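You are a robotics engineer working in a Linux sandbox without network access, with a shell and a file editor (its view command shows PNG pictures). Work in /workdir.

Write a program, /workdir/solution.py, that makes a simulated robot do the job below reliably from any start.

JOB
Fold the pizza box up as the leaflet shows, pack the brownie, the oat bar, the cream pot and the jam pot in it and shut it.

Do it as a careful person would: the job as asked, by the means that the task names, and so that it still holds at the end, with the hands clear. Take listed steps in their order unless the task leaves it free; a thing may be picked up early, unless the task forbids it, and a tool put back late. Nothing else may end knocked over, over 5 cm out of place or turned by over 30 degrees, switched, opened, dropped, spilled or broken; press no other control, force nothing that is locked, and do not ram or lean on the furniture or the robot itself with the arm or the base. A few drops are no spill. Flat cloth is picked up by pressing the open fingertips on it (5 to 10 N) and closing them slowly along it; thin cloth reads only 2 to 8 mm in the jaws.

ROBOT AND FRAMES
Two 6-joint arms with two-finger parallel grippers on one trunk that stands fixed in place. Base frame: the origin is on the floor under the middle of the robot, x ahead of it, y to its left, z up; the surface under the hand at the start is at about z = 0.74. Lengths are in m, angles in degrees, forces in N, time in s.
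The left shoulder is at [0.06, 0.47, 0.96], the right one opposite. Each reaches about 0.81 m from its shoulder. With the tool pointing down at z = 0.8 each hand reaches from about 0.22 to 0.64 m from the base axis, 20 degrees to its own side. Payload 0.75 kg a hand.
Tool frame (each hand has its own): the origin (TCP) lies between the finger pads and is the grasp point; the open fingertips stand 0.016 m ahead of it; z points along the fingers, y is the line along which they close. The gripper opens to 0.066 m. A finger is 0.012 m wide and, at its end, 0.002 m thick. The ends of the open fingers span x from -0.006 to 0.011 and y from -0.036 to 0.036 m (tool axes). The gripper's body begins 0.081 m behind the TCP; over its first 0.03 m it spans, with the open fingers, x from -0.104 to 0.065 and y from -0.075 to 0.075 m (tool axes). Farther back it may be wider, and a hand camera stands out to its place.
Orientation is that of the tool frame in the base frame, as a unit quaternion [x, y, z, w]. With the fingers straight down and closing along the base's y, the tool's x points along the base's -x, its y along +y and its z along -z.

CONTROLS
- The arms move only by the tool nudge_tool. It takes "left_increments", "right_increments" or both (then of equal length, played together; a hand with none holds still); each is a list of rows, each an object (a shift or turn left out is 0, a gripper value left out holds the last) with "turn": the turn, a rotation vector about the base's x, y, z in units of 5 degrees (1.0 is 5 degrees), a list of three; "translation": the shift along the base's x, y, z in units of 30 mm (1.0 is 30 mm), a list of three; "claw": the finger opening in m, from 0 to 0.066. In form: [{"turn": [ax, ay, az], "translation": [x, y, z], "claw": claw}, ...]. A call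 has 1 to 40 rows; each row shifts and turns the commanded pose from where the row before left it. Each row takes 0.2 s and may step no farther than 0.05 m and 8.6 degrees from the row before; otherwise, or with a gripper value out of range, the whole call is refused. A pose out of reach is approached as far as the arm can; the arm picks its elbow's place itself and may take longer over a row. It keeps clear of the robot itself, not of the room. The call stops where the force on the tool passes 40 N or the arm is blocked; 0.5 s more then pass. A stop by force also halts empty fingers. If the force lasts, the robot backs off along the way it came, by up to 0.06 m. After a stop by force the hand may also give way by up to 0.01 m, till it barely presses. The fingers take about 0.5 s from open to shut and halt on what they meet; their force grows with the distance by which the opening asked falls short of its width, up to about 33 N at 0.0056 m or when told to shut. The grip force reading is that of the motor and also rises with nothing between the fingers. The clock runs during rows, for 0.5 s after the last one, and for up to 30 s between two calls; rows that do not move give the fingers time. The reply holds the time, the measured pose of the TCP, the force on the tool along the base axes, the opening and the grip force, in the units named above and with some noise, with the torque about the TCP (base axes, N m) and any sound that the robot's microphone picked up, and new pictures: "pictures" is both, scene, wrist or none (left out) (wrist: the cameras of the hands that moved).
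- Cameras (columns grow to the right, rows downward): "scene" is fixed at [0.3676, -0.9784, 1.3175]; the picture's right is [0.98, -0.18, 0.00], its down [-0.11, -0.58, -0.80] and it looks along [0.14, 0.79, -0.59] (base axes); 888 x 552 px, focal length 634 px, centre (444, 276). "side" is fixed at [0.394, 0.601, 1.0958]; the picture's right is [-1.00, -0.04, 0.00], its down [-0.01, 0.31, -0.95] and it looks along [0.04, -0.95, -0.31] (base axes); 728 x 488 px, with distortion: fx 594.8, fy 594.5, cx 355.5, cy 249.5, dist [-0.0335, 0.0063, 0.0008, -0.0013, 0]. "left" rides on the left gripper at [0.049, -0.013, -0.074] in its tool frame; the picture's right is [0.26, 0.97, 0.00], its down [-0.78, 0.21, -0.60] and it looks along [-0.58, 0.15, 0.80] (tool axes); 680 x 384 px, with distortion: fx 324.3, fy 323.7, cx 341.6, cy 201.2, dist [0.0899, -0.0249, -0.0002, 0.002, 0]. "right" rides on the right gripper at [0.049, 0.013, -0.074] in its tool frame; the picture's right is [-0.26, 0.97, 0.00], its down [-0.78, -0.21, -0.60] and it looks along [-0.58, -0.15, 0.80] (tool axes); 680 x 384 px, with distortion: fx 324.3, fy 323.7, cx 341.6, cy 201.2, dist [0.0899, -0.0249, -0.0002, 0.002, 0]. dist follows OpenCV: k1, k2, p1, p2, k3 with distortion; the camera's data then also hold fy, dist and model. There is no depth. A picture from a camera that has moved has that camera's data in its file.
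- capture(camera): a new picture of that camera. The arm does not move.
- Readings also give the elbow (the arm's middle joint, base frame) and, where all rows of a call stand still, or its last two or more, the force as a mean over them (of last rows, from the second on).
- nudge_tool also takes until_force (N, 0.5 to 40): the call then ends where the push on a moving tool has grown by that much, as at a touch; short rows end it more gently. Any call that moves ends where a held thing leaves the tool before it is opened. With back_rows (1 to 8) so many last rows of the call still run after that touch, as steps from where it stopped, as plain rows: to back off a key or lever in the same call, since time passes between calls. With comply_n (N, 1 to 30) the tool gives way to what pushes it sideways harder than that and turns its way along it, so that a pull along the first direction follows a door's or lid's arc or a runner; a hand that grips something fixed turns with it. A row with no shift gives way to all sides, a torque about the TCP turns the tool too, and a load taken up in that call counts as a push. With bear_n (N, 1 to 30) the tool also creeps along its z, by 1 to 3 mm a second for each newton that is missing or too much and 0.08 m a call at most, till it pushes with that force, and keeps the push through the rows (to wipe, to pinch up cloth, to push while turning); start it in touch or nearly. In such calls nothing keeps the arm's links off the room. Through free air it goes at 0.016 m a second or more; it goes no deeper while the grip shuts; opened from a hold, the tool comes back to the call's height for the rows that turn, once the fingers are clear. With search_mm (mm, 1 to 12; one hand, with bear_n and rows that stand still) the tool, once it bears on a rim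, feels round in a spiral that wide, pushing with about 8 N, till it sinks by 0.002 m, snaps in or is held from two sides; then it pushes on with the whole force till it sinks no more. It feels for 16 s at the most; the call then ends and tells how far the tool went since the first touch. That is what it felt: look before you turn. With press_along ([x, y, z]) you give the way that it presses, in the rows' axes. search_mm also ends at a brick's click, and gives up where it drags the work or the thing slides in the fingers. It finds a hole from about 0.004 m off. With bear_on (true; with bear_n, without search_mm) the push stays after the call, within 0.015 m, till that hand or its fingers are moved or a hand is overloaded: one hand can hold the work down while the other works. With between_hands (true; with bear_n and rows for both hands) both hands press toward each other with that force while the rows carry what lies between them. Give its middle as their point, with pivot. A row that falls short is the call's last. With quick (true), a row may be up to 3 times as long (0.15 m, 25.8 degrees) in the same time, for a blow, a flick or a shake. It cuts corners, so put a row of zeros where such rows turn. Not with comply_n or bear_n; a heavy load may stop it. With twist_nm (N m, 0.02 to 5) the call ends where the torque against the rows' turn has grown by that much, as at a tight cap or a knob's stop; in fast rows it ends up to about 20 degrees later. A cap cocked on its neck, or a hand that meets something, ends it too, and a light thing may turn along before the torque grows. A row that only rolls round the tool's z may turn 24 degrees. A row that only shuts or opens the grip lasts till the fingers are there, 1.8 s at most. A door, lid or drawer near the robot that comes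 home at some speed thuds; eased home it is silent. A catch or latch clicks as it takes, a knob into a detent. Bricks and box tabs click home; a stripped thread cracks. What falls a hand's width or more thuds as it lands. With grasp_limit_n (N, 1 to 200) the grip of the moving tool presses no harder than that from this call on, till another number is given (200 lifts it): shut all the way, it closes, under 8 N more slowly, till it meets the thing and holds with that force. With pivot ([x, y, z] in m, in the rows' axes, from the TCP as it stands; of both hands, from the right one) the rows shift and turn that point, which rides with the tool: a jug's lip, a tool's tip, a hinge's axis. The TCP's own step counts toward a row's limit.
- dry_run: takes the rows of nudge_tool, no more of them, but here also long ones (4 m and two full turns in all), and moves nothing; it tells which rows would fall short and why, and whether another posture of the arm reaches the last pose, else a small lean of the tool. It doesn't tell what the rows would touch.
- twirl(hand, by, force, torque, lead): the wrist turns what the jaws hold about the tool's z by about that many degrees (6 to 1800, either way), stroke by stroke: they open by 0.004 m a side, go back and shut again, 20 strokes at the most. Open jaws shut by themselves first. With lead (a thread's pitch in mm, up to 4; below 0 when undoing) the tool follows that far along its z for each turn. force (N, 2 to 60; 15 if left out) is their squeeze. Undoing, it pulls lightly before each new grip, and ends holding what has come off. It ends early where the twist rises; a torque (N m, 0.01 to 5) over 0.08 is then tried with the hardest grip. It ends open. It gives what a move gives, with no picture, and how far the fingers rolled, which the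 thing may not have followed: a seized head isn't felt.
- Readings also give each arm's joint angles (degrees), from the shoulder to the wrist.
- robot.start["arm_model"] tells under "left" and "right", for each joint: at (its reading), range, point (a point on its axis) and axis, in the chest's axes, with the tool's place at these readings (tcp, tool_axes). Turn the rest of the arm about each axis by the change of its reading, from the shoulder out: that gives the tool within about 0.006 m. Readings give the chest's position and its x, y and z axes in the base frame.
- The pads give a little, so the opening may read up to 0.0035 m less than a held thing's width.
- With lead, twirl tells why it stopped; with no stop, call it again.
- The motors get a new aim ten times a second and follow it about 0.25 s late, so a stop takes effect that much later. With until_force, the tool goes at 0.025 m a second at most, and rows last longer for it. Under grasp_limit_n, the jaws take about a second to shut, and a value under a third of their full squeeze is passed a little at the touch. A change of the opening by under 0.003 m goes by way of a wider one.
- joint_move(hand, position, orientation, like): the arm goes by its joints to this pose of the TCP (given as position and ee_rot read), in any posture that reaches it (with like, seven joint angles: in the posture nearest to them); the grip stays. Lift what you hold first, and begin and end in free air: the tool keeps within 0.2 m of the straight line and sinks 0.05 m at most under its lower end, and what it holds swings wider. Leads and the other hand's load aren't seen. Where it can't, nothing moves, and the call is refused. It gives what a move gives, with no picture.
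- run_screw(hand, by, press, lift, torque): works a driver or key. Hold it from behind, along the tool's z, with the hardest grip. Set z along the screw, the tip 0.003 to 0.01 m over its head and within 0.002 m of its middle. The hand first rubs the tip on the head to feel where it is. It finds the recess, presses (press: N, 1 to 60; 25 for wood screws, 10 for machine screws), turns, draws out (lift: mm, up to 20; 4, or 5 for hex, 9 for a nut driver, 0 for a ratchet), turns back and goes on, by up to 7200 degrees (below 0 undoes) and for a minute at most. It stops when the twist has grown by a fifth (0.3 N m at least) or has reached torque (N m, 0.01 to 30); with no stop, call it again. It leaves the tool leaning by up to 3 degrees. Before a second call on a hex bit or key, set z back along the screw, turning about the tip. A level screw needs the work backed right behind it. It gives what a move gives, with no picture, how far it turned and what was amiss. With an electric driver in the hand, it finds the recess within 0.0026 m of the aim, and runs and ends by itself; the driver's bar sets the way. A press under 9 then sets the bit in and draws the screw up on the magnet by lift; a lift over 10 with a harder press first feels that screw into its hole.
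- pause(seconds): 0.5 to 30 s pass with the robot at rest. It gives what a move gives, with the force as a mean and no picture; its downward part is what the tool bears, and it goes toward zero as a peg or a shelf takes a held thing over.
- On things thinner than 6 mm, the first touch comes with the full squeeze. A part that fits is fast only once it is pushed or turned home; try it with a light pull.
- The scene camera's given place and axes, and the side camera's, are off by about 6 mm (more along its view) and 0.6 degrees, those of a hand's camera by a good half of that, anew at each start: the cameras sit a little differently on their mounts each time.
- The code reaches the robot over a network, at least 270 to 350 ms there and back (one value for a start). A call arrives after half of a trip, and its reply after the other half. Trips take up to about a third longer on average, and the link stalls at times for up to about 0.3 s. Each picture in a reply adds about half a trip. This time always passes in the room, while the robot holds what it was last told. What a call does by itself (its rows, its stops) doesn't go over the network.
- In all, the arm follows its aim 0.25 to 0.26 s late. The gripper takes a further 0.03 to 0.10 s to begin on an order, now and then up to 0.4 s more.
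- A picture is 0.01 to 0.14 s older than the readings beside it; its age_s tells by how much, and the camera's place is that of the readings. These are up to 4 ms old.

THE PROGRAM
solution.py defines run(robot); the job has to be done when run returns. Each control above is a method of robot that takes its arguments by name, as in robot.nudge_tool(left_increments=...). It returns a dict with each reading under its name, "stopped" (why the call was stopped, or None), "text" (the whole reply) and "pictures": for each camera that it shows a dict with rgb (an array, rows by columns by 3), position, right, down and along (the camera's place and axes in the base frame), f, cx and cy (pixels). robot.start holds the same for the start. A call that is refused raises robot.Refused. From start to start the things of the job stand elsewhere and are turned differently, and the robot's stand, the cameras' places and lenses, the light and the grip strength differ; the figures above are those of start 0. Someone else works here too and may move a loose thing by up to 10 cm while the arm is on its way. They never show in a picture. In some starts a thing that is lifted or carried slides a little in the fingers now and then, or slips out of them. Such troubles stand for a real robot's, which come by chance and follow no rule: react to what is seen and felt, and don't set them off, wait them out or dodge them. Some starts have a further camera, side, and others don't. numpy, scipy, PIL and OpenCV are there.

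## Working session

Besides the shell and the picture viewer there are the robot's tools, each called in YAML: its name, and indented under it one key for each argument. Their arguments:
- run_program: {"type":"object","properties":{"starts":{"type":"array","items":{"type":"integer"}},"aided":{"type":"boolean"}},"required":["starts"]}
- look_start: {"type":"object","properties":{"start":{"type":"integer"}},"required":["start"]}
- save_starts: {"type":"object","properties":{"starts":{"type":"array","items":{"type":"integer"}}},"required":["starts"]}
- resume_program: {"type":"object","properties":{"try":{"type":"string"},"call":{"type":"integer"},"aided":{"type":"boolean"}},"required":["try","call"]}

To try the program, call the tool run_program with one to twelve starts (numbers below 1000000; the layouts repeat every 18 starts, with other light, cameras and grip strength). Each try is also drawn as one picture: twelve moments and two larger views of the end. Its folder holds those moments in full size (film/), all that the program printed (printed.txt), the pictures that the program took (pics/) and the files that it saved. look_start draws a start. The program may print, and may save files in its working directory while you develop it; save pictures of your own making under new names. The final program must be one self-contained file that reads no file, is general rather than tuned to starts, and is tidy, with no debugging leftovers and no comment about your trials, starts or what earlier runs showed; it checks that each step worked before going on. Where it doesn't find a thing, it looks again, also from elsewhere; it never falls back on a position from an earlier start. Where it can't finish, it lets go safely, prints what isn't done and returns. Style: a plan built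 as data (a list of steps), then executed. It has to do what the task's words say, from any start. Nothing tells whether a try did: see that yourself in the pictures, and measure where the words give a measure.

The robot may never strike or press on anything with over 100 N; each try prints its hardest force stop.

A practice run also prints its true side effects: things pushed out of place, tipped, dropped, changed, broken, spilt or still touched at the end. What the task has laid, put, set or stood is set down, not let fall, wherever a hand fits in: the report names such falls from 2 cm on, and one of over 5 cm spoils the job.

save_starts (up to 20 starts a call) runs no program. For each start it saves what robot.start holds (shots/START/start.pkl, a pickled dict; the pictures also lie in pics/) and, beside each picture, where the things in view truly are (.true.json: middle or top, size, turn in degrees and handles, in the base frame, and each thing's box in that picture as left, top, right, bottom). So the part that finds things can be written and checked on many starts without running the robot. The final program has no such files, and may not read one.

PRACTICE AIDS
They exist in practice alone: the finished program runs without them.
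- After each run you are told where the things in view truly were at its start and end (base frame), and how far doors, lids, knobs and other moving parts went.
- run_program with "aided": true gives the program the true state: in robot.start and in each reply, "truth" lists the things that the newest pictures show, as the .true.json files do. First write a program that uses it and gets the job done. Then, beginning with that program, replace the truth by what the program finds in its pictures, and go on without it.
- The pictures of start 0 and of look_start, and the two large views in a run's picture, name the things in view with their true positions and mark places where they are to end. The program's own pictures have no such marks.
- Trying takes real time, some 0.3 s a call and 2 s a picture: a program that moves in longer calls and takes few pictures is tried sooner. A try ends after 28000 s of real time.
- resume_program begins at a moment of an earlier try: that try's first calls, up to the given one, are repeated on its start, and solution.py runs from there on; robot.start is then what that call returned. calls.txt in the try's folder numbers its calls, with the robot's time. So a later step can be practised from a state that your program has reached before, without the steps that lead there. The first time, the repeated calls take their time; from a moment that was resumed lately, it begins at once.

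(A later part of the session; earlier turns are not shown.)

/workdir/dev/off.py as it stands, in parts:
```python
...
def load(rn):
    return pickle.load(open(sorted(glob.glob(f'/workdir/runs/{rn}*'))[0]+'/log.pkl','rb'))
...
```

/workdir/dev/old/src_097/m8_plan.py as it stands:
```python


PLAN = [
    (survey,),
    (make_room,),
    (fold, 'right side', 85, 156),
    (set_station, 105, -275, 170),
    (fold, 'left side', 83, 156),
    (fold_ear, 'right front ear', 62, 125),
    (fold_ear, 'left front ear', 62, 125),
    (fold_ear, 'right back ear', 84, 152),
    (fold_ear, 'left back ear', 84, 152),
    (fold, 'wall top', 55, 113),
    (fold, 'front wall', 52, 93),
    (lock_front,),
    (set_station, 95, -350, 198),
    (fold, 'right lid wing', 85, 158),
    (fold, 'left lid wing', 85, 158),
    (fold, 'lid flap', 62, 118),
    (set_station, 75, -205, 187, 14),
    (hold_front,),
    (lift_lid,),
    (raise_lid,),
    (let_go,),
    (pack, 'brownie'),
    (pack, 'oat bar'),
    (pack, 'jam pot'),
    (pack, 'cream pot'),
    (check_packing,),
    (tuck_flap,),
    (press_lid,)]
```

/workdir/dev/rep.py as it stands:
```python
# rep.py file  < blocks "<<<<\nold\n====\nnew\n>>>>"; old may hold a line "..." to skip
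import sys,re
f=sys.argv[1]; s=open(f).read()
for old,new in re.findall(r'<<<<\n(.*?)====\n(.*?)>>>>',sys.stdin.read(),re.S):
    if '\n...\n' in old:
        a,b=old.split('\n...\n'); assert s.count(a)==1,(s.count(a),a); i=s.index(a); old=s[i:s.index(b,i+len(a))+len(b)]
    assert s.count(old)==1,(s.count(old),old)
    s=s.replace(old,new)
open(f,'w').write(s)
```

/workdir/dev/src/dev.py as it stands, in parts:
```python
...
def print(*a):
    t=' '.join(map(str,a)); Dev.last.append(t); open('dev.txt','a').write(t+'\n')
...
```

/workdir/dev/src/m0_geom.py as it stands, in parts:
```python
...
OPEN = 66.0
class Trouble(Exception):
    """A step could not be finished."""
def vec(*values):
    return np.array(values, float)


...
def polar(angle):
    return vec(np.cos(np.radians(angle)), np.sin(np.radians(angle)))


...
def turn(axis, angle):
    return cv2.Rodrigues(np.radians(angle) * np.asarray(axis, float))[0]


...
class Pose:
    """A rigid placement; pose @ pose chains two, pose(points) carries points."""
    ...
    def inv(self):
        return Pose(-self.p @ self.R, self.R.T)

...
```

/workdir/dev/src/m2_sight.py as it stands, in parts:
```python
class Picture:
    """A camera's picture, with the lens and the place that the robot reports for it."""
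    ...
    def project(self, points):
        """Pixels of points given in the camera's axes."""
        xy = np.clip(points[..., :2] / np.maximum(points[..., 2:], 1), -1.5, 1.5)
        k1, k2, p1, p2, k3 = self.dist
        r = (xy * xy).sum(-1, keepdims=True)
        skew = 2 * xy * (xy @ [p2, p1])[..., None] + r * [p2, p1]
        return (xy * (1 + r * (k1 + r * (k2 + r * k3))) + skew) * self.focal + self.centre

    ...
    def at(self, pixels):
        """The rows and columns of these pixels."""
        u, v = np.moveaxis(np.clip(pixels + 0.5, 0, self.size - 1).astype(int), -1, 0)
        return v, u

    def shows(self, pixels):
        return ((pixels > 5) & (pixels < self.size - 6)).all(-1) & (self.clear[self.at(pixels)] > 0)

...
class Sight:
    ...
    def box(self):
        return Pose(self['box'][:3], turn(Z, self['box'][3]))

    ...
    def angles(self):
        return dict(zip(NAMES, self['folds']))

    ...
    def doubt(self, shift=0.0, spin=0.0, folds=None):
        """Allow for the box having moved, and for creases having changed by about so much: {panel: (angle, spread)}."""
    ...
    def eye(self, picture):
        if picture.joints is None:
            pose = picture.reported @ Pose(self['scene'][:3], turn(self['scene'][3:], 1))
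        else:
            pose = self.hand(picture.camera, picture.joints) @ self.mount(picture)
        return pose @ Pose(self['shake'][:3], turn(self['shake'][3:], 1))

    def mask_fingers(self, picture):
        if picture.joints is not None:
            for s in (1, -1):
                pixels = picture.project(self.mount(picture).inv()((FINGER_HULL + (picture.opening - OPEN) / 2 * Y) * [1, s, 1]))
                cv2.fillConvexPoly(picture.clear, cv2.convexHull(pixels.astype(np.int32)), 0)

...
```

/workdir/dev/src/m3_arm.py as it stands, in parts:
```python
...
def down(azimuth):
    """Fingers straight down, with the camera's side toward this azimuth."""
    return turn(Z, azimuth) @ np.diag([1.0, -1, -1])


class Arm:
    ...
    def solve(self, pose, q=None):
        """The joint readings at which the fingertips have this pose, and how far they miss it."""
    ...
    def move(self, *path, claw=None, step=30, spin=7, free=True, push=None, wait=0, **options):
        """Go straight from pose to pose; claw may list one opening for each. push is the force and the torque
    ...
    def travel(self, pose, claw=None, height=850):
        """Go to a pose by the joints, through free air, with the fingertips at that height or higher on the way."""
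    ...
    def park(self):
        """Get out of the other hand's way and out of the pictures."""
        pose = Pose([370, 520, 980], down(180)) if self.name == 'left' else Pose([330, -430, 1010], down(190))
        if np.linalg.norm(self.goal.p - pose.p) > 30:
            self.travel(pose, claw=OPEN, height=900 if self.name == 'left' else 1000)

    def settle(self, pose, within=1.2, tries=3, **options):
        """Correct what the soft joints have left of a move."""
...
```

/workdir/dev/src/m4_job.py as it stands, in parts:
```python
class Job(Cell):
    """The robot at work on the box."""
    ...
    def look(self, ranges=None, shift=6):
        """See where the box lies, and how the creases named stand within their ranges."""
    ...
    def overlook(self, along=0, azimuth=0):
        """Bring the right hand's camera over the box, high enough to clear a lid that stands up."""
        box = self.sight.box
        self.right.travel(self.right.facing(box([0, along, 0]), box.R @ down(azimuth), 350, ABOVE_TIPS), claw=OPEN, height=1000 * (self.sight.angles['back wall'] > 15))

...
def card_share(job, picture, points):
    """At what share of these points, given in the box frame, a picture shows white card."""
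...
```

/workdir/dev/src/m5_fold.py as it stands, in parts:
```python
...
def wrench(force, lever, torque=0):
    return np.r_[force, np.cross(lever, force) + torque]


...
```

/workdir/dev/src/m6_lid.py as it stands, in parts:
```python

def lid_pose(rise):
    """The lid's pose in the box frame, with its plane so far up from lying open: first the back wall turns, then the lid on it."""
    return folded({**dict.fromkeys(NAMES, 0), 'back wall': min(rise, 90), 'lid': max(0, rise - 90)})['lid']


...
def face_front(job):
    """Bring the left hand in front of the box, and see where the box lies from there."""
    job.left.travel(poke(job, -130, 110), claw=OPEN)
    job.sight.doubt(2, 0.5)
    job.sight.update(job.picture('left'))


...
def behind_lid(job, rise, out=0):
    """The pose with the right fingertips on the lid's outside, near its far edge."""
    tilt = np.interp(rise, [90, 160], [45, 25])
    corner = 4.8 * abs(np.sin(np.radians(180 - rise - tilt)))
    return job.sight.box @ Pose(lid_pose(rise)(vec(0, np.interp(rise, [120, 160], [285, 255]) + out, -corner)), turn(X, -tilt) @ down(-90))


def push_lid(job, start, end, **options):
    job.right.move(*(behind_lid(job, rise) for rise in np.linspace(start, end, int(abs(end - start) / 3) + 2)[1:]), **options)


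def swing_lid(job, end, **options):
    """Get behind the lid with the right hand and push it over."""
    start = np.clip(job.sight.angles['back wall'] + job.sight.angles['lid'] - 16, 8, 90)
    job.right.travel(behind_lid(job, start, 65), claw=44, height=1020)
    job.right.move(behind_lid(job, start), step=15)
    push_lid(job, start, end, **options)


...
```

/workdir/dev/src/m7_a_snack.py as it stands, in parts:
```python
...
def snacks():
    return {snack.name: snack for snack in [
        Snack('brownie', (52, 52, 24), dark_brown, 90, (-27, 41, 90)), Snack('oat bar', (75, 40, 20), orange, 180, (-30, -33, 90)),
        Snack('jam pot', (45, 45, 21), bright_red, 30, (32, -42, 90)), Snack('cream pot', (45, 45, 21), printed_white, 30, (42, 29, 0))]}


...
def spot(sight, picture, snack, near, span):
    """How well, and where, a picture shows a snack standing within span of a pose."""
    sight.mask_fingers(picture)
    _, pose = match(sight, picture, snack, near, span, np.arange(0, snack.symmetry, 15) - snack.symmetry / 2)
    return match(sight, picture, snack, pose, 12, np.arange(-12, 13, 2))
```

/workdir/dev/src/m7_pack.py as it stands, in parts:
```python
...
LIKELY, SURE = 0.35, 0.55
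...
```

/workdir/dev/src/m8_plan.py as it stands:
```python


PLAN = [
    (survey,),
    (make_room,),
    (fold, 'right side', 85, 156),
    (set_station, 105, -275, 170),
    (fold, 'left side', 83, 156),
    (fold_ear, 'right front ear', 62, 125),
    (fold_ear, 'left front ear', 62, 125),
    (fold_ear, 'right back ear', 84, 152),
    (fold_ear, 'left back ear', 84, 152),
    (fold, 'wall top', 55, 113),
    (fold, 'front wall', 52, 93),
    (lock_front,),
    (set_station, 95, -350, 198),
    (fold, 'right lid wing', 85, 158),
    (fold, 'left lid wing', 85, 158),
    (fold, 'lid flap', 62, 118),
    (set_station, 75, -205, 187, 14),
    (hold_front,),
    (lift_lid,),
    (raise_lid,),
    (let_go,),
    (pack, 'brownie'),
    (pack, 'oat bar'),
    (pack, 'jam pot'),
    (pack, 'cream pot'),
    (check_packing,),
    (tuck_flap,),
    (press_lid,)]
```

View /workdir/dev/a.png

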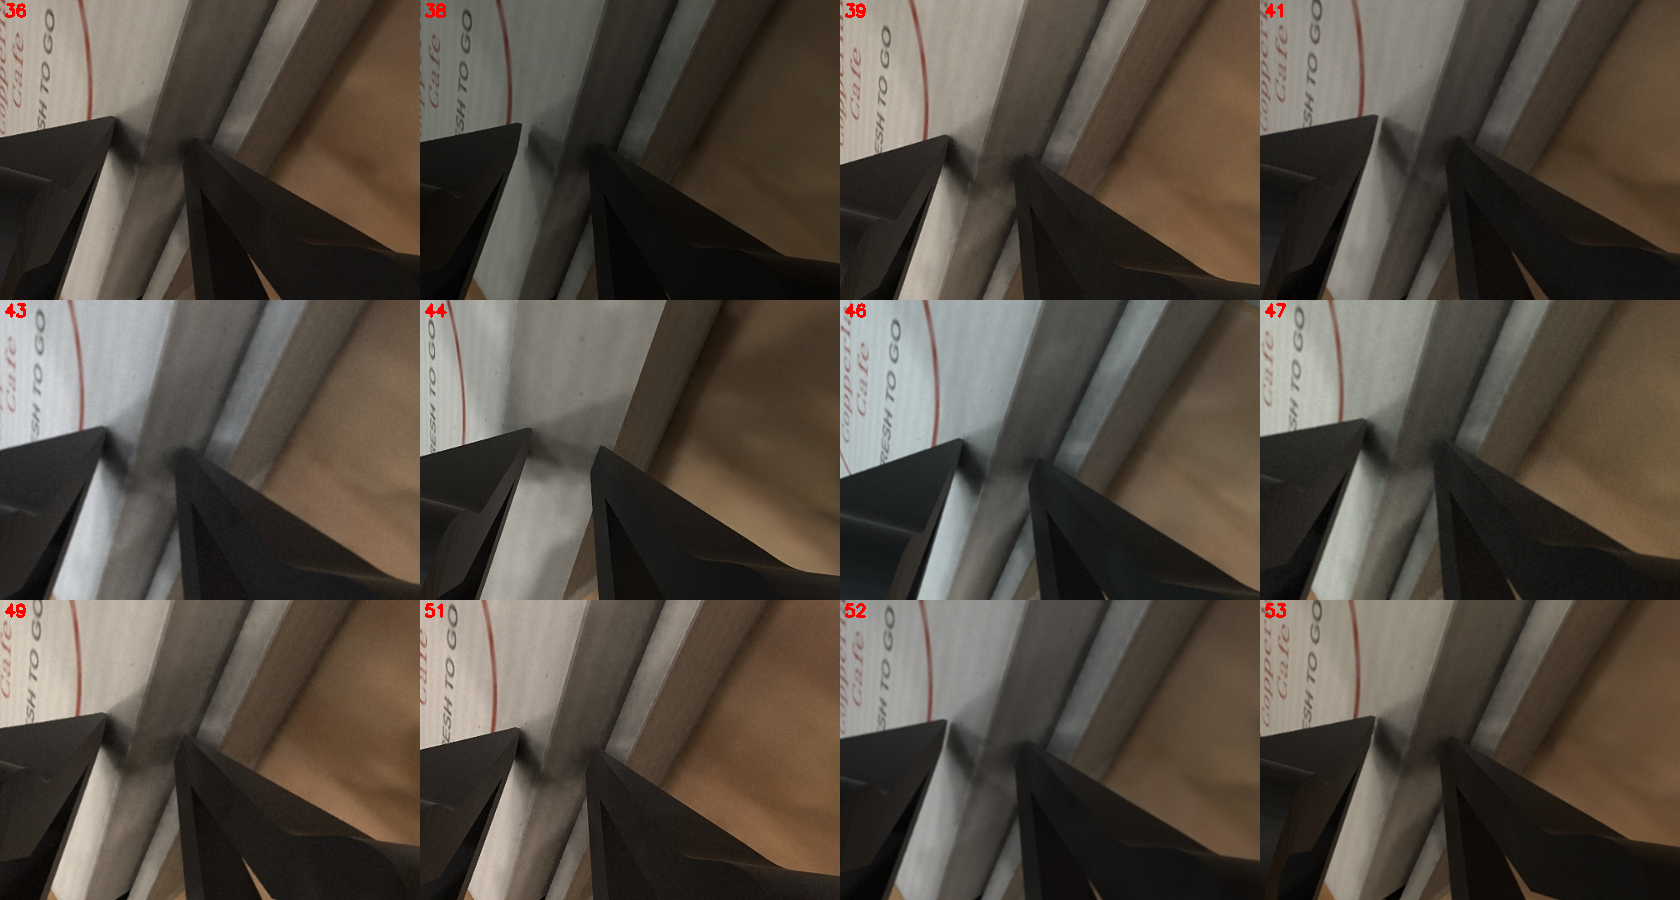

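```bash
cd /workdir/dev; cat util.py | head -60; cat > t38.py <<'E'
import sys,glob,re
from util import *
exec(''.join(open(f).read() for f in sorted(glob.glob('src/m*.py'))))
np.set_printoptions(precision=2,suppress=True,linewidth=250)
for run in sorted(glob.glob('/workdir/runs/097_*')+glob.glob('/workdir/runs/091_*')):
    log=pickle.load(open(run+'/log.pkl','rb')); ent={e[3]:e for e in log}
    m=re.findall(r'share (\d+) tuck',open(run+'/dev.log').read())
    if not m: continue
    n=int(m[-1]); e=ent[n]
    class R: start={**ent[-1][1],**e[1]}
    job=Job(R()); job.sight.x,job.sight.P=e[2][2]
    d=dict(e[1]['pictures']['left']); d['rgb']=cv2.imdecode(d['rgb'],1)
    pic=Picture('left',d,job.left.q,job.left.width); job.sight.mask_fingers(pic)
    pts=np.mgrid[-60:61:4,-104:-66:1,46:47].reshape(3,-1).T
    px=pic.project((job.sight.eye(pic).inv()@job.sight.box)(pts)); ok=pic.shows(px).reshape(31,-1).all(1)
    prof=pic.blue[pic.at(px)].reshape(31,-1)[ok].mean(0)
    r=np.log(prof[:-3]/prof[3:])
    q=[job.left.solve(job.sight.box@Pose(vec(10,-78,50)+14*np.r_[0,polar(t)],turn(X,t)@down(0))) for t in (45,40,36,32)]
    print(run[-11:],ok.sum(),'rise %.2f at %d'%(r.max(),r.argmax()-104),'fall %.2f'%r.min(),[(round(a[2]),round(b,1)) for a,b in q],prof[::2].round().astype(int))
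E
python3 t38.py
```

```text
import pickle, json, glob, numpy as np, cv2
from scipy.spatial.transform import Rotation as Rot
np.set_printoptions(precision=4, suppress=True, linewidth=160)
def rz(a): return Rot.from_euler('z',a,degrees=True).as_matrix()
def start(s): return pickle.load(open(f'/workdir/shots/{s}/start.pkl','rb'))
def truth(s):
    th={}
    for f in glob.glob(f'/workdir/shots/{s}/pics/*.true.json'):
        for t in json.load(open(f))['things']: th[t['name']]=t
    return th
def proj(pic,P):
    R=np.array([pic['right'],pic['down'],pic['along']]); c=(np.asarray(P)-pic['position'])@R.T
    x=c[...,0]/c[...,2]; y=c[...,1]/c[...,2]
    k1,k2,p1,p2,k3=pic.get('dist',np.zeros(5)); r=x*x+y*y; g=1+k1*r+k2*r*r+k3*r**3
    return np.stack([pic['f']*(x*g+2*p1*x*y+p2*(r+2*x*x))+pic['cx'],pic.get('fy',pic['f'])*(y*g+p1*(r+2*y*y)+2*p2*x*y)+pic['cy']],-1)
091_start19 30 rise 0.14 at -70 fall -0.44 [(60, np.float64(0.0)), (53, np.float64(0.0)), (47, np.float64(0.0)), (39, np.float64(0.0))] [35 37 39 39 40 40 38 37 42 44 46 45 44 44 52 62 80 82 79]
091_start22 27 rise 0.72 at -94 fall -0.54 [(62, np.float64(0.0)), (56, np.float64(0.0)), (50, np.float64(0.0)), (42, np.float64(0.0))] [40 41 60 73 78 77 63 36 50 56 60 62 62 65 69 69 67 66 83]
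091_start24 28 rise 0.58 at -96 fall -0.54 [(61, np.float64(0.0)), (54, np.float64(0.0)), (48, np.float64(0.0)), (40, np.float64(0.0))] [46 75 82 82 75 46 49 59 66 66 68 72 73 75 79 78 75 74 91]
091_start25 31 rise 0.64 at -97 fall -0.40 [(67, np.float64(0.0)), (61, np.float64(0.0)), (56, np.float64(0.0)), (49, np.float64(0.0))] [ 56  75  76  73  61  37  49  59  61  65  66  68  71  73  74  80  95 107 115]
091_start27 28 rise 0.75 at -102 fall -0.44 [(61, np.float64(0.0)), (55, np.float64(0.0)), (49, np.float64(0.0)), (41, np.float64(0.0))] [ 74  72  44  35  51  56  61  63  67  72  73  71  73  87 103 112 118 123 127]
091_start30 31 rise 0.27 at -91 fall -0.30 [(59, np.float64(0.0)), (53, np.float64(0.0)), (47, np.float64(0.0)), (38, np.float64(0.0))] [32 30 29 30 30 30 30 26 22 28 31 34 35 35 36 38 49 55 68]
091_start32 26 rise 0.76 at -81 fall -0.47 [(62, np.float64(0.0)), (56, np.float64(0.0)), (50, np.float64(0.0)), (43, np.float64(0.0))] [26 23 26 29 30 31 33 34 50 56 60 58 52 26 36 43 48 48 50]
091_start33 28 rise 0.75 at -89 fall -0.55 [(62, np.float64(0.0)), (56, np.float64(0.0)), (50, np.float64(0.0)), (42, np.float64(0.0))] [40 40 40 41 52 76 82 84 68 38 42 51 55 57 61 64 64 67 88]
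097_start36 31 rise 0.45 at -71 fall -0.39 [(57, np.float64(0.0)), (50, np.float64(0.0)), (44, np.float64(0.0)), (34, np.float64(0.0))] [30 31 32 31 30 31 34 36 38 39 38 48 48 64 72 71 63 50 37]
097_start38 23 rise 0.87 at -89 fall -0.59 [(59, np.float64(0.0)), (52, np.float64(0.0)), (46, np.float64(0.0)), (37, np.float64(0.0))] [16 17 18 20 25 35 38 39 35 16 21 27 30 31 31 33 36 34 34]
097_start39 28 rise 0.81 at -94 fall -0.52 [(61, np.float64(0.0)), (54, np.float64(0.0)), (48, np.float64(0.0)), (40, np.float64(0.0))] [40 41 56 69 74 70 53 34 47 53 55 59 60 62 66 66 64 64 88]
097_start41 25 rise 0.30 at -83 fall -0.34 [(59, np.float64(0.0)), (53, np.float64(0.0)), (46, np.float64(0.0)), (38, np.float64(0.0))] [24 22 26 28 29 30 32 44 47 55 55 45 39 31 38 42 44 46 49]
097_start43 31 rise 0.48 at -99 fall -0.26 [(62, np.float64(0.0)), (55, np.float64(0.0)), (49, np.float64(0.0)), (42, np.float64(0.0))] [ 92  94  91  71  53  63  73  77  79  83  85  88  89  89  88  98 117 133 144]
097_start44 27 rise 0.01 at -71 fall -0.33 [(65, np.float64(0.0)), (59, np.float64(0.0)), (54, np.float64(0.0)), (47, np.float64(0.0))] [ 47  58  71  78  95 100 106 110 113 116 118 120 121 121 120 121 121 121 120]
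097_start46 29 rise 0.81 at -95 fall -0.53 [(63, np.float64(0.0)), (57, np.float64(0.0)), (51, np.float64(0.0)), (43, np.float64(0.0))] [ 52  52  86  91  91  82  39  50  63  67  72  77  80  83  83  79  79 104 123]
097_start47 29 rise 0.50 at -88 fall -0.36 [(59, np.float64(0.0)), (53, np.float64(0.0)), (46, np.float64(0.0)), (38, np.float64(0.0))] [43 43 44 46 50 63 75 78 71 52 42 52 58 63 64 68 73 74 73]
097_start49 30 rise 0.24 at -72 fall -0.31 [(60, np.float64(0.0)), (54, np.float64(0.0)), (47, np.float64(0.0)), (39, np.float64(0.0))] [35 35 35 35 33 33 36 38 38 40 41 43 54 60 76 81 81 68 60]
097_start51 30 rise 0.39 at -85 fall -0.31 [(60, np.float64(0.0)), (53, np.float64(0.0)), (47, np.float64(0.0)), (38, np.float64(0.0))] [41 42 42 42 43 55 63 79 80 70 56 42 51 57 61 63 65 69 71]
097_start52 25 rise 0.67 at -98 fall -0.44 [(60, np.float64(0.0)), (54, np.float64(0.0)), (48, np.float64(0.0)), (40, np.float64(0.0))] [ 58  65  68  63  40  37  50  54  55  57  59  61  64  64  62  63  87  97 103]
097_start53 19 rise 0.40 at -80 fall -0.44 [(61, np.float64(0.0)), (55, np.float64(0.0)), (49, np.float64(0.0)), (41, np.float64(0.0))] [ 51  51  48  51  71  80  87  91  94  98 103 108 116  90  75  72  76  77  70]
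```

```bash
cd /workdir/dev; sed -i 's/class R: start={\*\*ent\[-1\]\[1\],\*\*e\[1\]}/class R: start={**ent[-1][1],**{k:v for m in range(n-6,n+1) for k,v in ent[m][1].items()}}/; s/\[(round(a\[2\]),round(b,1)) for a,b in q\]/[round(a[2]) for a,b in q]/' t38.py; python3 t38.py; python3 - <<'E'
import pickle
log=pickle.load(open('/workdir/runs/097_start44/log.pkl','rb')); ent={e[3]:e for e in log}
print(list(ent[813][1].keys()))
E
```

```text
091_start19 12 rise 1.14 at -91 fall -0.65 [60, 53, 47, 39] [ 58  54  51  50  94  98  97  85  29  42  51  56  58  63  70  70  68  91 128]
091_start22 7 rise 0.86 at -91 fall -0.64 [62, 56, 50, 42] [49 51 52 65 98 99 95 84 38 54 59 60 61 61 61 64 65 64 63]
091_start24 9 rise 0.75 at -92 fall -0.59 [61, 54, 48, 40] [ 57  58  61  87 109 111 100  80  54  67  74  74  71  74  74  72  77  81  79]
091_start25 10 rise 0.81 at -89 fall -0.48 [67, 61, 56, 49] [53 58 60 57 55 89 89 86 77 36 50 58 58 60 61 61 64 67 68]
091_start27 10 rise 0.96 at -89 fall -0.54 [61, 55, 49, 41] [51 48 48 50 58 81 84 81 72 29 46 51 53 55 56 61 67 69 68]
091_start30 11 rise 0.96 at -92 fall -0.61 [59, 53, 47, 38] [ 52  49  49  79  92  94  85  56  37  51  56  57  57  59  64  65  65  86 125]
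091_start32 7 rise 0.98 at -91 fall -0.68 [62, 56, 50, 43] [ 44  44  46  46  80  81  79  68  28  41  48  53  51  51  53  51  51  67 103]
091_start33 12 rise 0.99 at -92 fall -0.70 [62, 56, 50, 42] [ 49  48  49  91 103 105  95  51  39  49  56  58  61  68  70  70  86 128 137]
097_start36 9 rise 0.70 at -92 fall -0.61 [57, 50, 44, 34] [48 47 48 71 86 91 85 68 43 46 51 51 52 53 54 57 61 61 59]
097_start38 8 rise 1.19 at -92 fall -0.76 [59, 52, 46, 37] [27 28 29 42 58 59 56 43 18 29 32 35 34 34 36 36 34 36 67]
097_start39 10 rise 0.85 at -91 fall -0.56 [61, 54, 48, 40] [54 53 54 59 92 96 91 79 37 52 59 58 61 62 62 66 68 68 66]
097_start41 10 rise 0.89 at -91 fall -0.60 [59, 53, 46, 38] [44 44 45 47 79 83 81 71 31 41 49 52 52 52 56 55 54 63 99]
097_start43 9 rise 0.63 at -92 fall -0.46 [62, 56, 49, 42] [ 68  69  70 104 110 111  98  72  60  77  82  81  82  83  84  85  90  90  88]
097_start44 9 rise 0.57 at -101 fall -0.92 [65, 59, 54, 47] [ 47  41  30  20  15  29  41  43  42  42  43  42  96  98 101 106 107 106 105]
097_start46 12 rise 0.87 at -90 fall -0.56 [63, 57, 51, 43] [ 62  67  64  61 102 111 111  98  58  50  63  66  68  74  77  82  85  82  79]
097_start47 11 rise 0.75 at -92 fall -0.48 [59, 53, 46, 38] [ 60  59  56  84  93  93  84  48  43  52  57  60  61  66  72  75  74  84 121]
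097_start49 9 rise 0.67 at -92 fall -0.57 [60, 54, 47, 39] [ 58  56  56  84 103 101  92  60  50  61  65  68  69  71  73  76  76  78  93]
097_start51 10 rise 0.93 at -92 fall -0.59 [60, 53, 47, 38] [ 54  52  55  73  97 102  92  76  37  54  57  61  62  62  68  73  71  70  81]
097_start52 8 rise 0.77 at -94 fall -0.50 [60, 54, 48, 40] [51 53 77 86 89 82 65 40 58 62 61 62 62 62 64 65 64 63 82]
097_start53 8 rise 0.92 at -92 fall -0.63 [61, 55, 49, 41] [39 40 41 72 78 79 70 46 32 45 48 48 48 49 49 51 51 50 54]
['stopped', 'text', 'taken', 'truth', 'pictures']
```

```bash
cd /workdir/dev; python3 rep.py src/m6_lid.py <<'E'
<<<<
def poke(job, y, z, opening=0):
...
    return job.sight.box @ Pose(vec(10, y, z) + opening / 8 ** 0.5 * (Y + Z), turn(X, 45) @ down(0))
====
def poke(job, y, z, opening=0):
    """The pose with the left hand's lower fingertip here, coming down from in front of the box; more steeply when open."""
    tilt = 35 if opening else 45
    return job.sight.box @ Pose([10, *(vec(y, z) + opening / 2 * polar(tilt))], turn(X, tilt) @ down(0))
>>>>
<<<<
def tuck_flap(job):
...
    raise Trouble('the lid does not stay shut')
====
def tuck_flap(job):
    """Bring the lid down with the right hand and take it over with the left, one fingertip on the lid and one on its flap.
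    Then, with the right hand standing behind the box as a stop, lead the flap down behind the front wall."""
    sight, right, left = job.sight, job.right, job.left

    def stop(back, z):
        return sight.box @ Pose([0, 105.4 + back, z], turn(X, -3) @ down(-90))

    face_front(job)
    left.move(poke(job, -126, 70), poke(job, -106, 33), poke(job, -97.5, 27), claw=0, step=12)
    left.settle(poke(job, -95.4, 27))
    swing_lid(job, 160)
    right.settle(behind_lid(job, 160))
    left.move(poke(job, -119, 44), poke(job, -129, 79), poke(job, -115, 105, SPAN), poke(job, -90, 98, SPAN), claw=[0, 0, SPAN, SPAN], step=12)
    left.settle(poke(job, -87, 95, SPAN))
    left.move(poke(job, -85, 84, SPAN), step=4)
    left.settle(poke(job, -85, 84, SPAN), tries=2)
    right.move(right.goal + 25 * Z, stop(30, 95), stop(20, 25), stop(16, 6), step=20)
    right.settle(stop(0, 4))
    right.move(stop(0, 0), push=wrench(-18 * Z, 0 * Z), free=False, wait=2)
    for y, z in [(-80, 77), (-78, 68), (-78, 58), (-79, 49.5), (-86, 49.5)]:
        left.move(poke(job, y, z, SPAN), step=5)
        left.settle(poke(job, y, z, SPAN))
    right.move(right.goal + 3 * Z, push=np.zeros(6), free=False)
    right.move(stop(15, 20), stop(70, 50), stop(90, 130))


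def flap_is_in(job):
    """Whether the lid is down and the front wall's top shows as a bright strip before the flap."""
    sight, picture = job.sight, job.picture('left')
    if card_share(job, picture, lid_pose(173)(np.mgrid[-70:71:7, 150:300:7, 0:1].reshape(3, -1).T)) < 0.7:
        return False
    pixels = picture.project((sight.eye(picture).inv() @ sight.box)(np.moveaxis(np.mgrid[-60:61:3, -98:-80, 46:47], 0, -1)[:, :, 0]))
    level = (picture.blue * (1 - 0.5 * picture.wood))[picture.at(pixels[picture.shows(pixels).all(1)])].sum(0) + 1
    return (level[:-3] / level[3:]).max() > 1.35


def leave_lid(job):
    job.left.move(poke(job, -100, 62, SPAN), poke(job, -135, 100, SPAN), poke(job, -150, 130), claw=[SPAN, SPAN, OPEN], step=15)
    job.left.park()


def press_lid(job):
    """Press the lid home with the right hand, while the left one goes."""
    right = job.right
    right.travel(behind_lid(job, 160) + 20 * Z, claw=44)
    right.move(behind_lid(job, 168), step=15)
    push_lid(job, 168, 178)
    right.settle(behind_lid(job, 178))
    if job.left.claw < OPEN:
        leave_lid(job)
    push_lid(job, 178, 181)
    right.settle(behind_lid(job, 181))
    right.move(right.goal + 10 * Z, right.goal + 60 * Z, step=10)


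def see_lid(job):
    """How far over the lid lies with the hands off it: 180 is shut. While a snack shows, it has sprung open."""
    sight = job.sight
    job.overlook()
    picture = job.picture('right')
    if any(spot(sight, picture, snack, snack.pose, 30)[0] > SURE for snack in job.snacks.values()):
        sight.doubt(folds={'back wall': (50, 1), 'lid': (52, 6), 'lid flap': (68, 8)})
        job.look({'back wall': (30, 80)}, 12)
    else:
        sight.doubt(folds={'back wall': (87.5, 1.5), 'lid': (92, 1), 'lid flap': (87, 3)})
        job.look({'lid': (40, 94)}, 8)
    return sight.angles['back wall'] + sight.angles['lid']


def shut_lid(job):
    """Tuck the flap in and press the lid home, till it stays shut with both hands away."""
    rise = 0
    for _ in range(5):
        if rise < 168:
            tuck_flap(job)
        if rise >= 168 or flap_is_in(job):
            press_lid(job)
        else:
            leave_lid(job)
        rise = see_lid(job)
        if rise > 177:
            job.right.park()
            return
    raise Trouble('the lid does not stay shut')
>>>>
E
python3 - <<'E'
import re
p='/workdir/dev/src/m6_lid.py'; s=open(p).read()
s=s.replace('\n\ndef lid_pose(rise):','\n\n# The left hand\'s opening while it straddles the crease between the lid and its flap.\nSPAN = 28\n\n\ndef lid_pose(rise):',1); open(p,'w').write(s)
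p='/workdir/dev/src/m8_plan.py'; s=open(p).read()
s=s.replace("    (tuck_flap,),\n    (press_lid,)]","    (shut_lid,)]"); open(p,'w').write(s)
E
grep -h "see .* press" ../runs/097_*/dev.log ../runs/091_*/dev.log | cut -c1-120; head -8 src/m6_lid.py
```

```text
  see 837 press  lid=92/95 box=[ 410. -207.  186.] e=[ 5.2 -4. ] t=1724
  see 835 press  lid=90/94 box=[ 404. -203.  187.] e=[3.  1.1] t=1801
  see 838 press  lid=92/95 LBE=85/89 box=[ 404. -205.  187.] e=[ 3.5 -5.2] t=1743
  see 858 press  lid=90/94 box=[ 407. -204.  186.] e=[ 7.6 -5.7] t=1762
  see 860 press  WT=90/94 IW=89/85 lid=91/94 RW=90/95 box=[ 399. -203.  188.] e=[ 7.4 -1.5] t=1770
  see 826 press  WT=90/95 IW=89/84 lid=92/56 LF=87/-5 box=[ 407. -218.  190.] e=[ 3.7 -3.2] t=1656
  see 800 press  WT=90/95 IW=89/84 lid=88/94 box=[ 398. -205.  188.] e=[ 2.  -2.6] t=1661
  see 821 press  WT=90/95 IW=89/84 lid=92/94 box=[ 407. -204.  186.] e=[ 3.4 -4.4] t=1712
  see 868 press  WT=90/95 IW=89/84 lid=92/93 box=[ 407. -201.  186.] e=[ 3.6 -3. ] t=1792
  see 852 press  WT=90/95 IW=89/84 lid=94/94 box=[ 402. -204.  187.] e=[ 1.9 -1.4] t=1702
  see 853 press  lid=91/94 box=[ 396. -205.  186.] e=[ 1.8 -0.8] t=1714
  see 902 press  lid=91/94 box=[ 400. -204.  186.] e=[-3.2  0.1] t=1813
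  see 844 press  lid=91/94 box=[ 398. -206.  187.] e=[-1.4 -9. ] t=1715
  see 895 press  lid=90/94 box=[ 395. -201.  187.] e=[-6.5 -0.4] t=1835
  see 919 press  lid=91/94 box=[ 401. -203.  187.] e=[ 0.9 -0.3] t=1857
  see 862 press  WT=90/95 IW=89/84 lid=88/93 box=[ 401. -199.  189.] e=[ 5.8 -5.3] t=1744
  see 858 press  lid=91/95 box=[ 396. -204.  187.] e=[-1.6  1.3] t=1740
  see 866 press  WT=90/95 IW=89/84 lid=90/94 RW=91/96 box=[ 397. -203.  186.] e=[-6.8 -8.8] t=1761
  see 917 press  WT=90/95 IW=89/84 lid=94/94 LBE=85/89 LW=87/91 box=[ 405. -199.  187.] e=[ 5.8 -1.5] t=1825
  see 814 press  WT=90/95 IW=89/84 lid=92/95 box=[ 402. -199.  188.] e=[ 2.9 -2.2] t=1694


# The left hand's opening while it straddles the crease between the lid and its flap.
SPAN = 28


def lid_pose(rise):
    """The lid's pose in the box frame, with its plane so far up from lying open: first the back wall turns, then the lid on it."""
```

```bash
cd /workdir/dev; sed -i 's/if rise > 177:/if rise > 174:/' src/m6_lid.py; cat > t39.py <<'E'
import sys,glob,re
from util import *
np.set_printoptions(precision=0,suppress=True)
for run in sorted(sum([glob.glob(f'/workdir/runs/{a}_*') for a in sys.argv[1:]],[])):
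    log=pickle.load(open(run+'/log.pkl','rb')); last={}; out=[]
    log=[log[-1]]+log[:-1]; gripped=set(); closed=False
    for e in log:
        c,kw=(e[2][0],e[2][1]) if e[2] else ('',{})
        if kw.get('grasp_limit_n')==4 and e[0].startswith('pack'): gripped.add(e[0][5:])
        for t in (e[1].get('truth',[]) if e[1].get('pictures') else []):
            n=t['name']
            if n not in ('brownie','oat bar','jam pot','cream pot','snack tray','pizza box'): continue
            p=1000*np.array(t['centre'])
            if n in last:
                d=p-last[n]
                if n=='pizza box':
                    if np.linalg.norm(d)>22 and not e[0].startswith(('set_s','make_')): out.append(f'{e[3]} {e[0]} box {d}')
                elif np.linalg.norm(d)>6 and n not in gripped and not e[0].startswith(('tuck','press','shut')): out.append(f'{e[3]} {e[0]} {n} {d}')
            if n in gripped and np.linalg.norm(p-last.get(n,p))>6: gripped.discard(n)
            last[n]=p
    txt=open(run+'/dev.log').read()
    print(run[-11:],'carries',len(re.findall('carry',txt)),'retry',txt.count('RETRY'),'locks',len(re.findall(r'share \d+ lock',txt)),out)
E
python3 t39.py 097 091; grep -h -i -E "thud|crack|sound" ../runs/097_*/dev.log | cut -c1-50 | head
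```

```text
091_start19 carries 8 retry 0 locks 1 ['103 fold LS box [-29.  -1.   0.]', '116 fold LS box [31.  1.  0.]', '264 fold_ LBE box [ 25. -21.   1.]', '315 fold WT box [ -8. -21.   1.]', '340 fold WT box [ 8. 26.  0.]', '385 fold FW box [ -5. -24.   1.]']
091_start20 carries 0 retry 0 locks 1 ['158 fold_ RFE box [41.  6. -1.]', '350 fold WT box [25. 17. -1.]', '391 fold WT box [12. 31.  0.]', '450 fold FW box [13. 40.  0.]']
091_start21 carries 0 retry 0 locks 4 ['249 fold_ LBE box [30.  0. -1.]', '356 fold FW box [ 6. 29.  0.]', '373 fold FW box [ -8. -35.   1.]', '386 fold FW box [ 8. 33. -1.]', '473 lock_ box [ 2. 45.  0.]', '528 lock_ box [ 6. 40.  1.]']
091_start22 carries 8 retry 1 locks 1 ['107 fold LS box [-26.  -1.   0.]', '151 fold_ RFE box [30.  6.  0.]', '360 fold FW box [27. 21.  1.]', '378 fold FW box [-10. -38.   0.]', '391 fold FW box [12. 38.  0.]']
091_start24 carries 7 retry 0 locks 1 ['103 fold LS box [-27.   0.   0.]', '189 fold_ LFE box [16. 26. -1.]', '290 fold_ LBE box [-12. -26.  -1.]', '399 fold FW box [10. 41. -1.]', '417 fold FW box [ -8. -34.   1.]', '432 fold FW box [ 8. 36. -1.]']
091_start25 carries 8 retry 0 locks 1 ['129 fold_ RFE box [32.  4. -1.]', '258 fold_ LBE box [ 21. -16.   0.]', '368 fold FW box [11. 36. -1.]', '618 pack brownie brownie [44. -7.  0.]']
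091_start26 carries 0 retry 0 locks 0 ['59 fold RS box [29.  3.  0.]', '233 fold_ LBE box [28.  9.  0.]', '356 fold FW box [16. 23.  0.]', '399 fold FW box [ 8. 28.  0.]', '442 fold FW box [14. 30. -1.]']
091_start27 carries 8 retry 0 locks 1 ['372 fold FW box [12. 30.  0.]', '723 pack jam pot jam pot [-47.  25.   0.]', '725 pack jam pot jam pot [-26.  14.   0.]']
091_start30 carries 8 retry 0 locks 1 ['244 fold_ LBE box [33. -3.  0.]', '369 fold FW box [14. 29. -1.]']
091_start31 carries 0 retry 3 locks 1 ['114 fold LS box [29.  0.  0.]', '339 fold WT box [24. 21.  0.]', '385 fold FW box [ -8. -22.   1.]', '395 fold FW box [12. 33.  0.]', '635 fold LF box [ 22. -23.   0.]']
091_start32 carries 9 retry 1 locks 1 ['356 fold FW box [ 4. 30.  0.]', '395 fold FW box [ 8. 25.  0.]']
091_start33 carries 8 retry 0 locks 1 []
097_start36 carries 7 retry 1 locks 1 ['165 fold_ LFE box [34. -1.  0.]', '362 fold FW box [27. 10.  0.]']
097_start38 carries 8 retry 0 locks 1 ['263 fold_ LBE box [31. -5.  0.]', '372 fold FW box [ 9. 33.  1.]']
097_start39 carries 8 retry 0 locks 1 ['157 fold_ LFE box [28.  9.  0.]']
097_start41 carries 8 retry 0 locks 1 ['169 fold_ LFE box [35. 14.  0.]', '309 fold WT box [ -8. -21.   1.]', '367 fold FW box [15. 32.  0.]']
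097_start43 carries 8 retry 0 locks 1 ['373 fold FW box [23. 24.  0.]']
097_start44 carries 9 retry 0 locks 1 ['207 fold_ RBE box [-9. 21.  0.]', '220 fold_ RBE box [ 23. -15.   1.]', '250 fold_ LBE box [-14.  17.   1.]', '261 fold_ LBE box [ 16. -23.   0.]']
097_start46 carries 8 retry 0 locks 1 ['248 fold_ LBE box [29. -4. -1.]']
097_start47 carries 8 retry 0 locks 1 ['338 fold FW box [27. 23.  1.]']
097_start49 carries 9 retry 0 locks 1 ['158 fold_ LFE box [30.  5.  1.]', '352 fold FW box [22. 29.  1.]']
097_start51 carries 8 retry 0 locks 1 ['304 fold WT box [29.  9. -1.]', '378 fold FW box [13. 38. -1.]', '638 pack brownie oat bar [ -6. -15.   0.]']
097_start52 carries 8 retry 0 locks 1 ['252 fold_ LBE box [31. -7.  0.]', '305 fold WT box [ -7. -21.   1.]', '329 fold WT box [10. 34.  0.]']
097_start53 carries 9 retry 0 locks 1 ['61 fold RS box [28. -4.  0.]', '193 fold_ LFE box [28. 12. -1.]', '279 fold_ LBE box [ 16. -27.  -1.]', '385 fold FW box [12. 33.  0.]']
```

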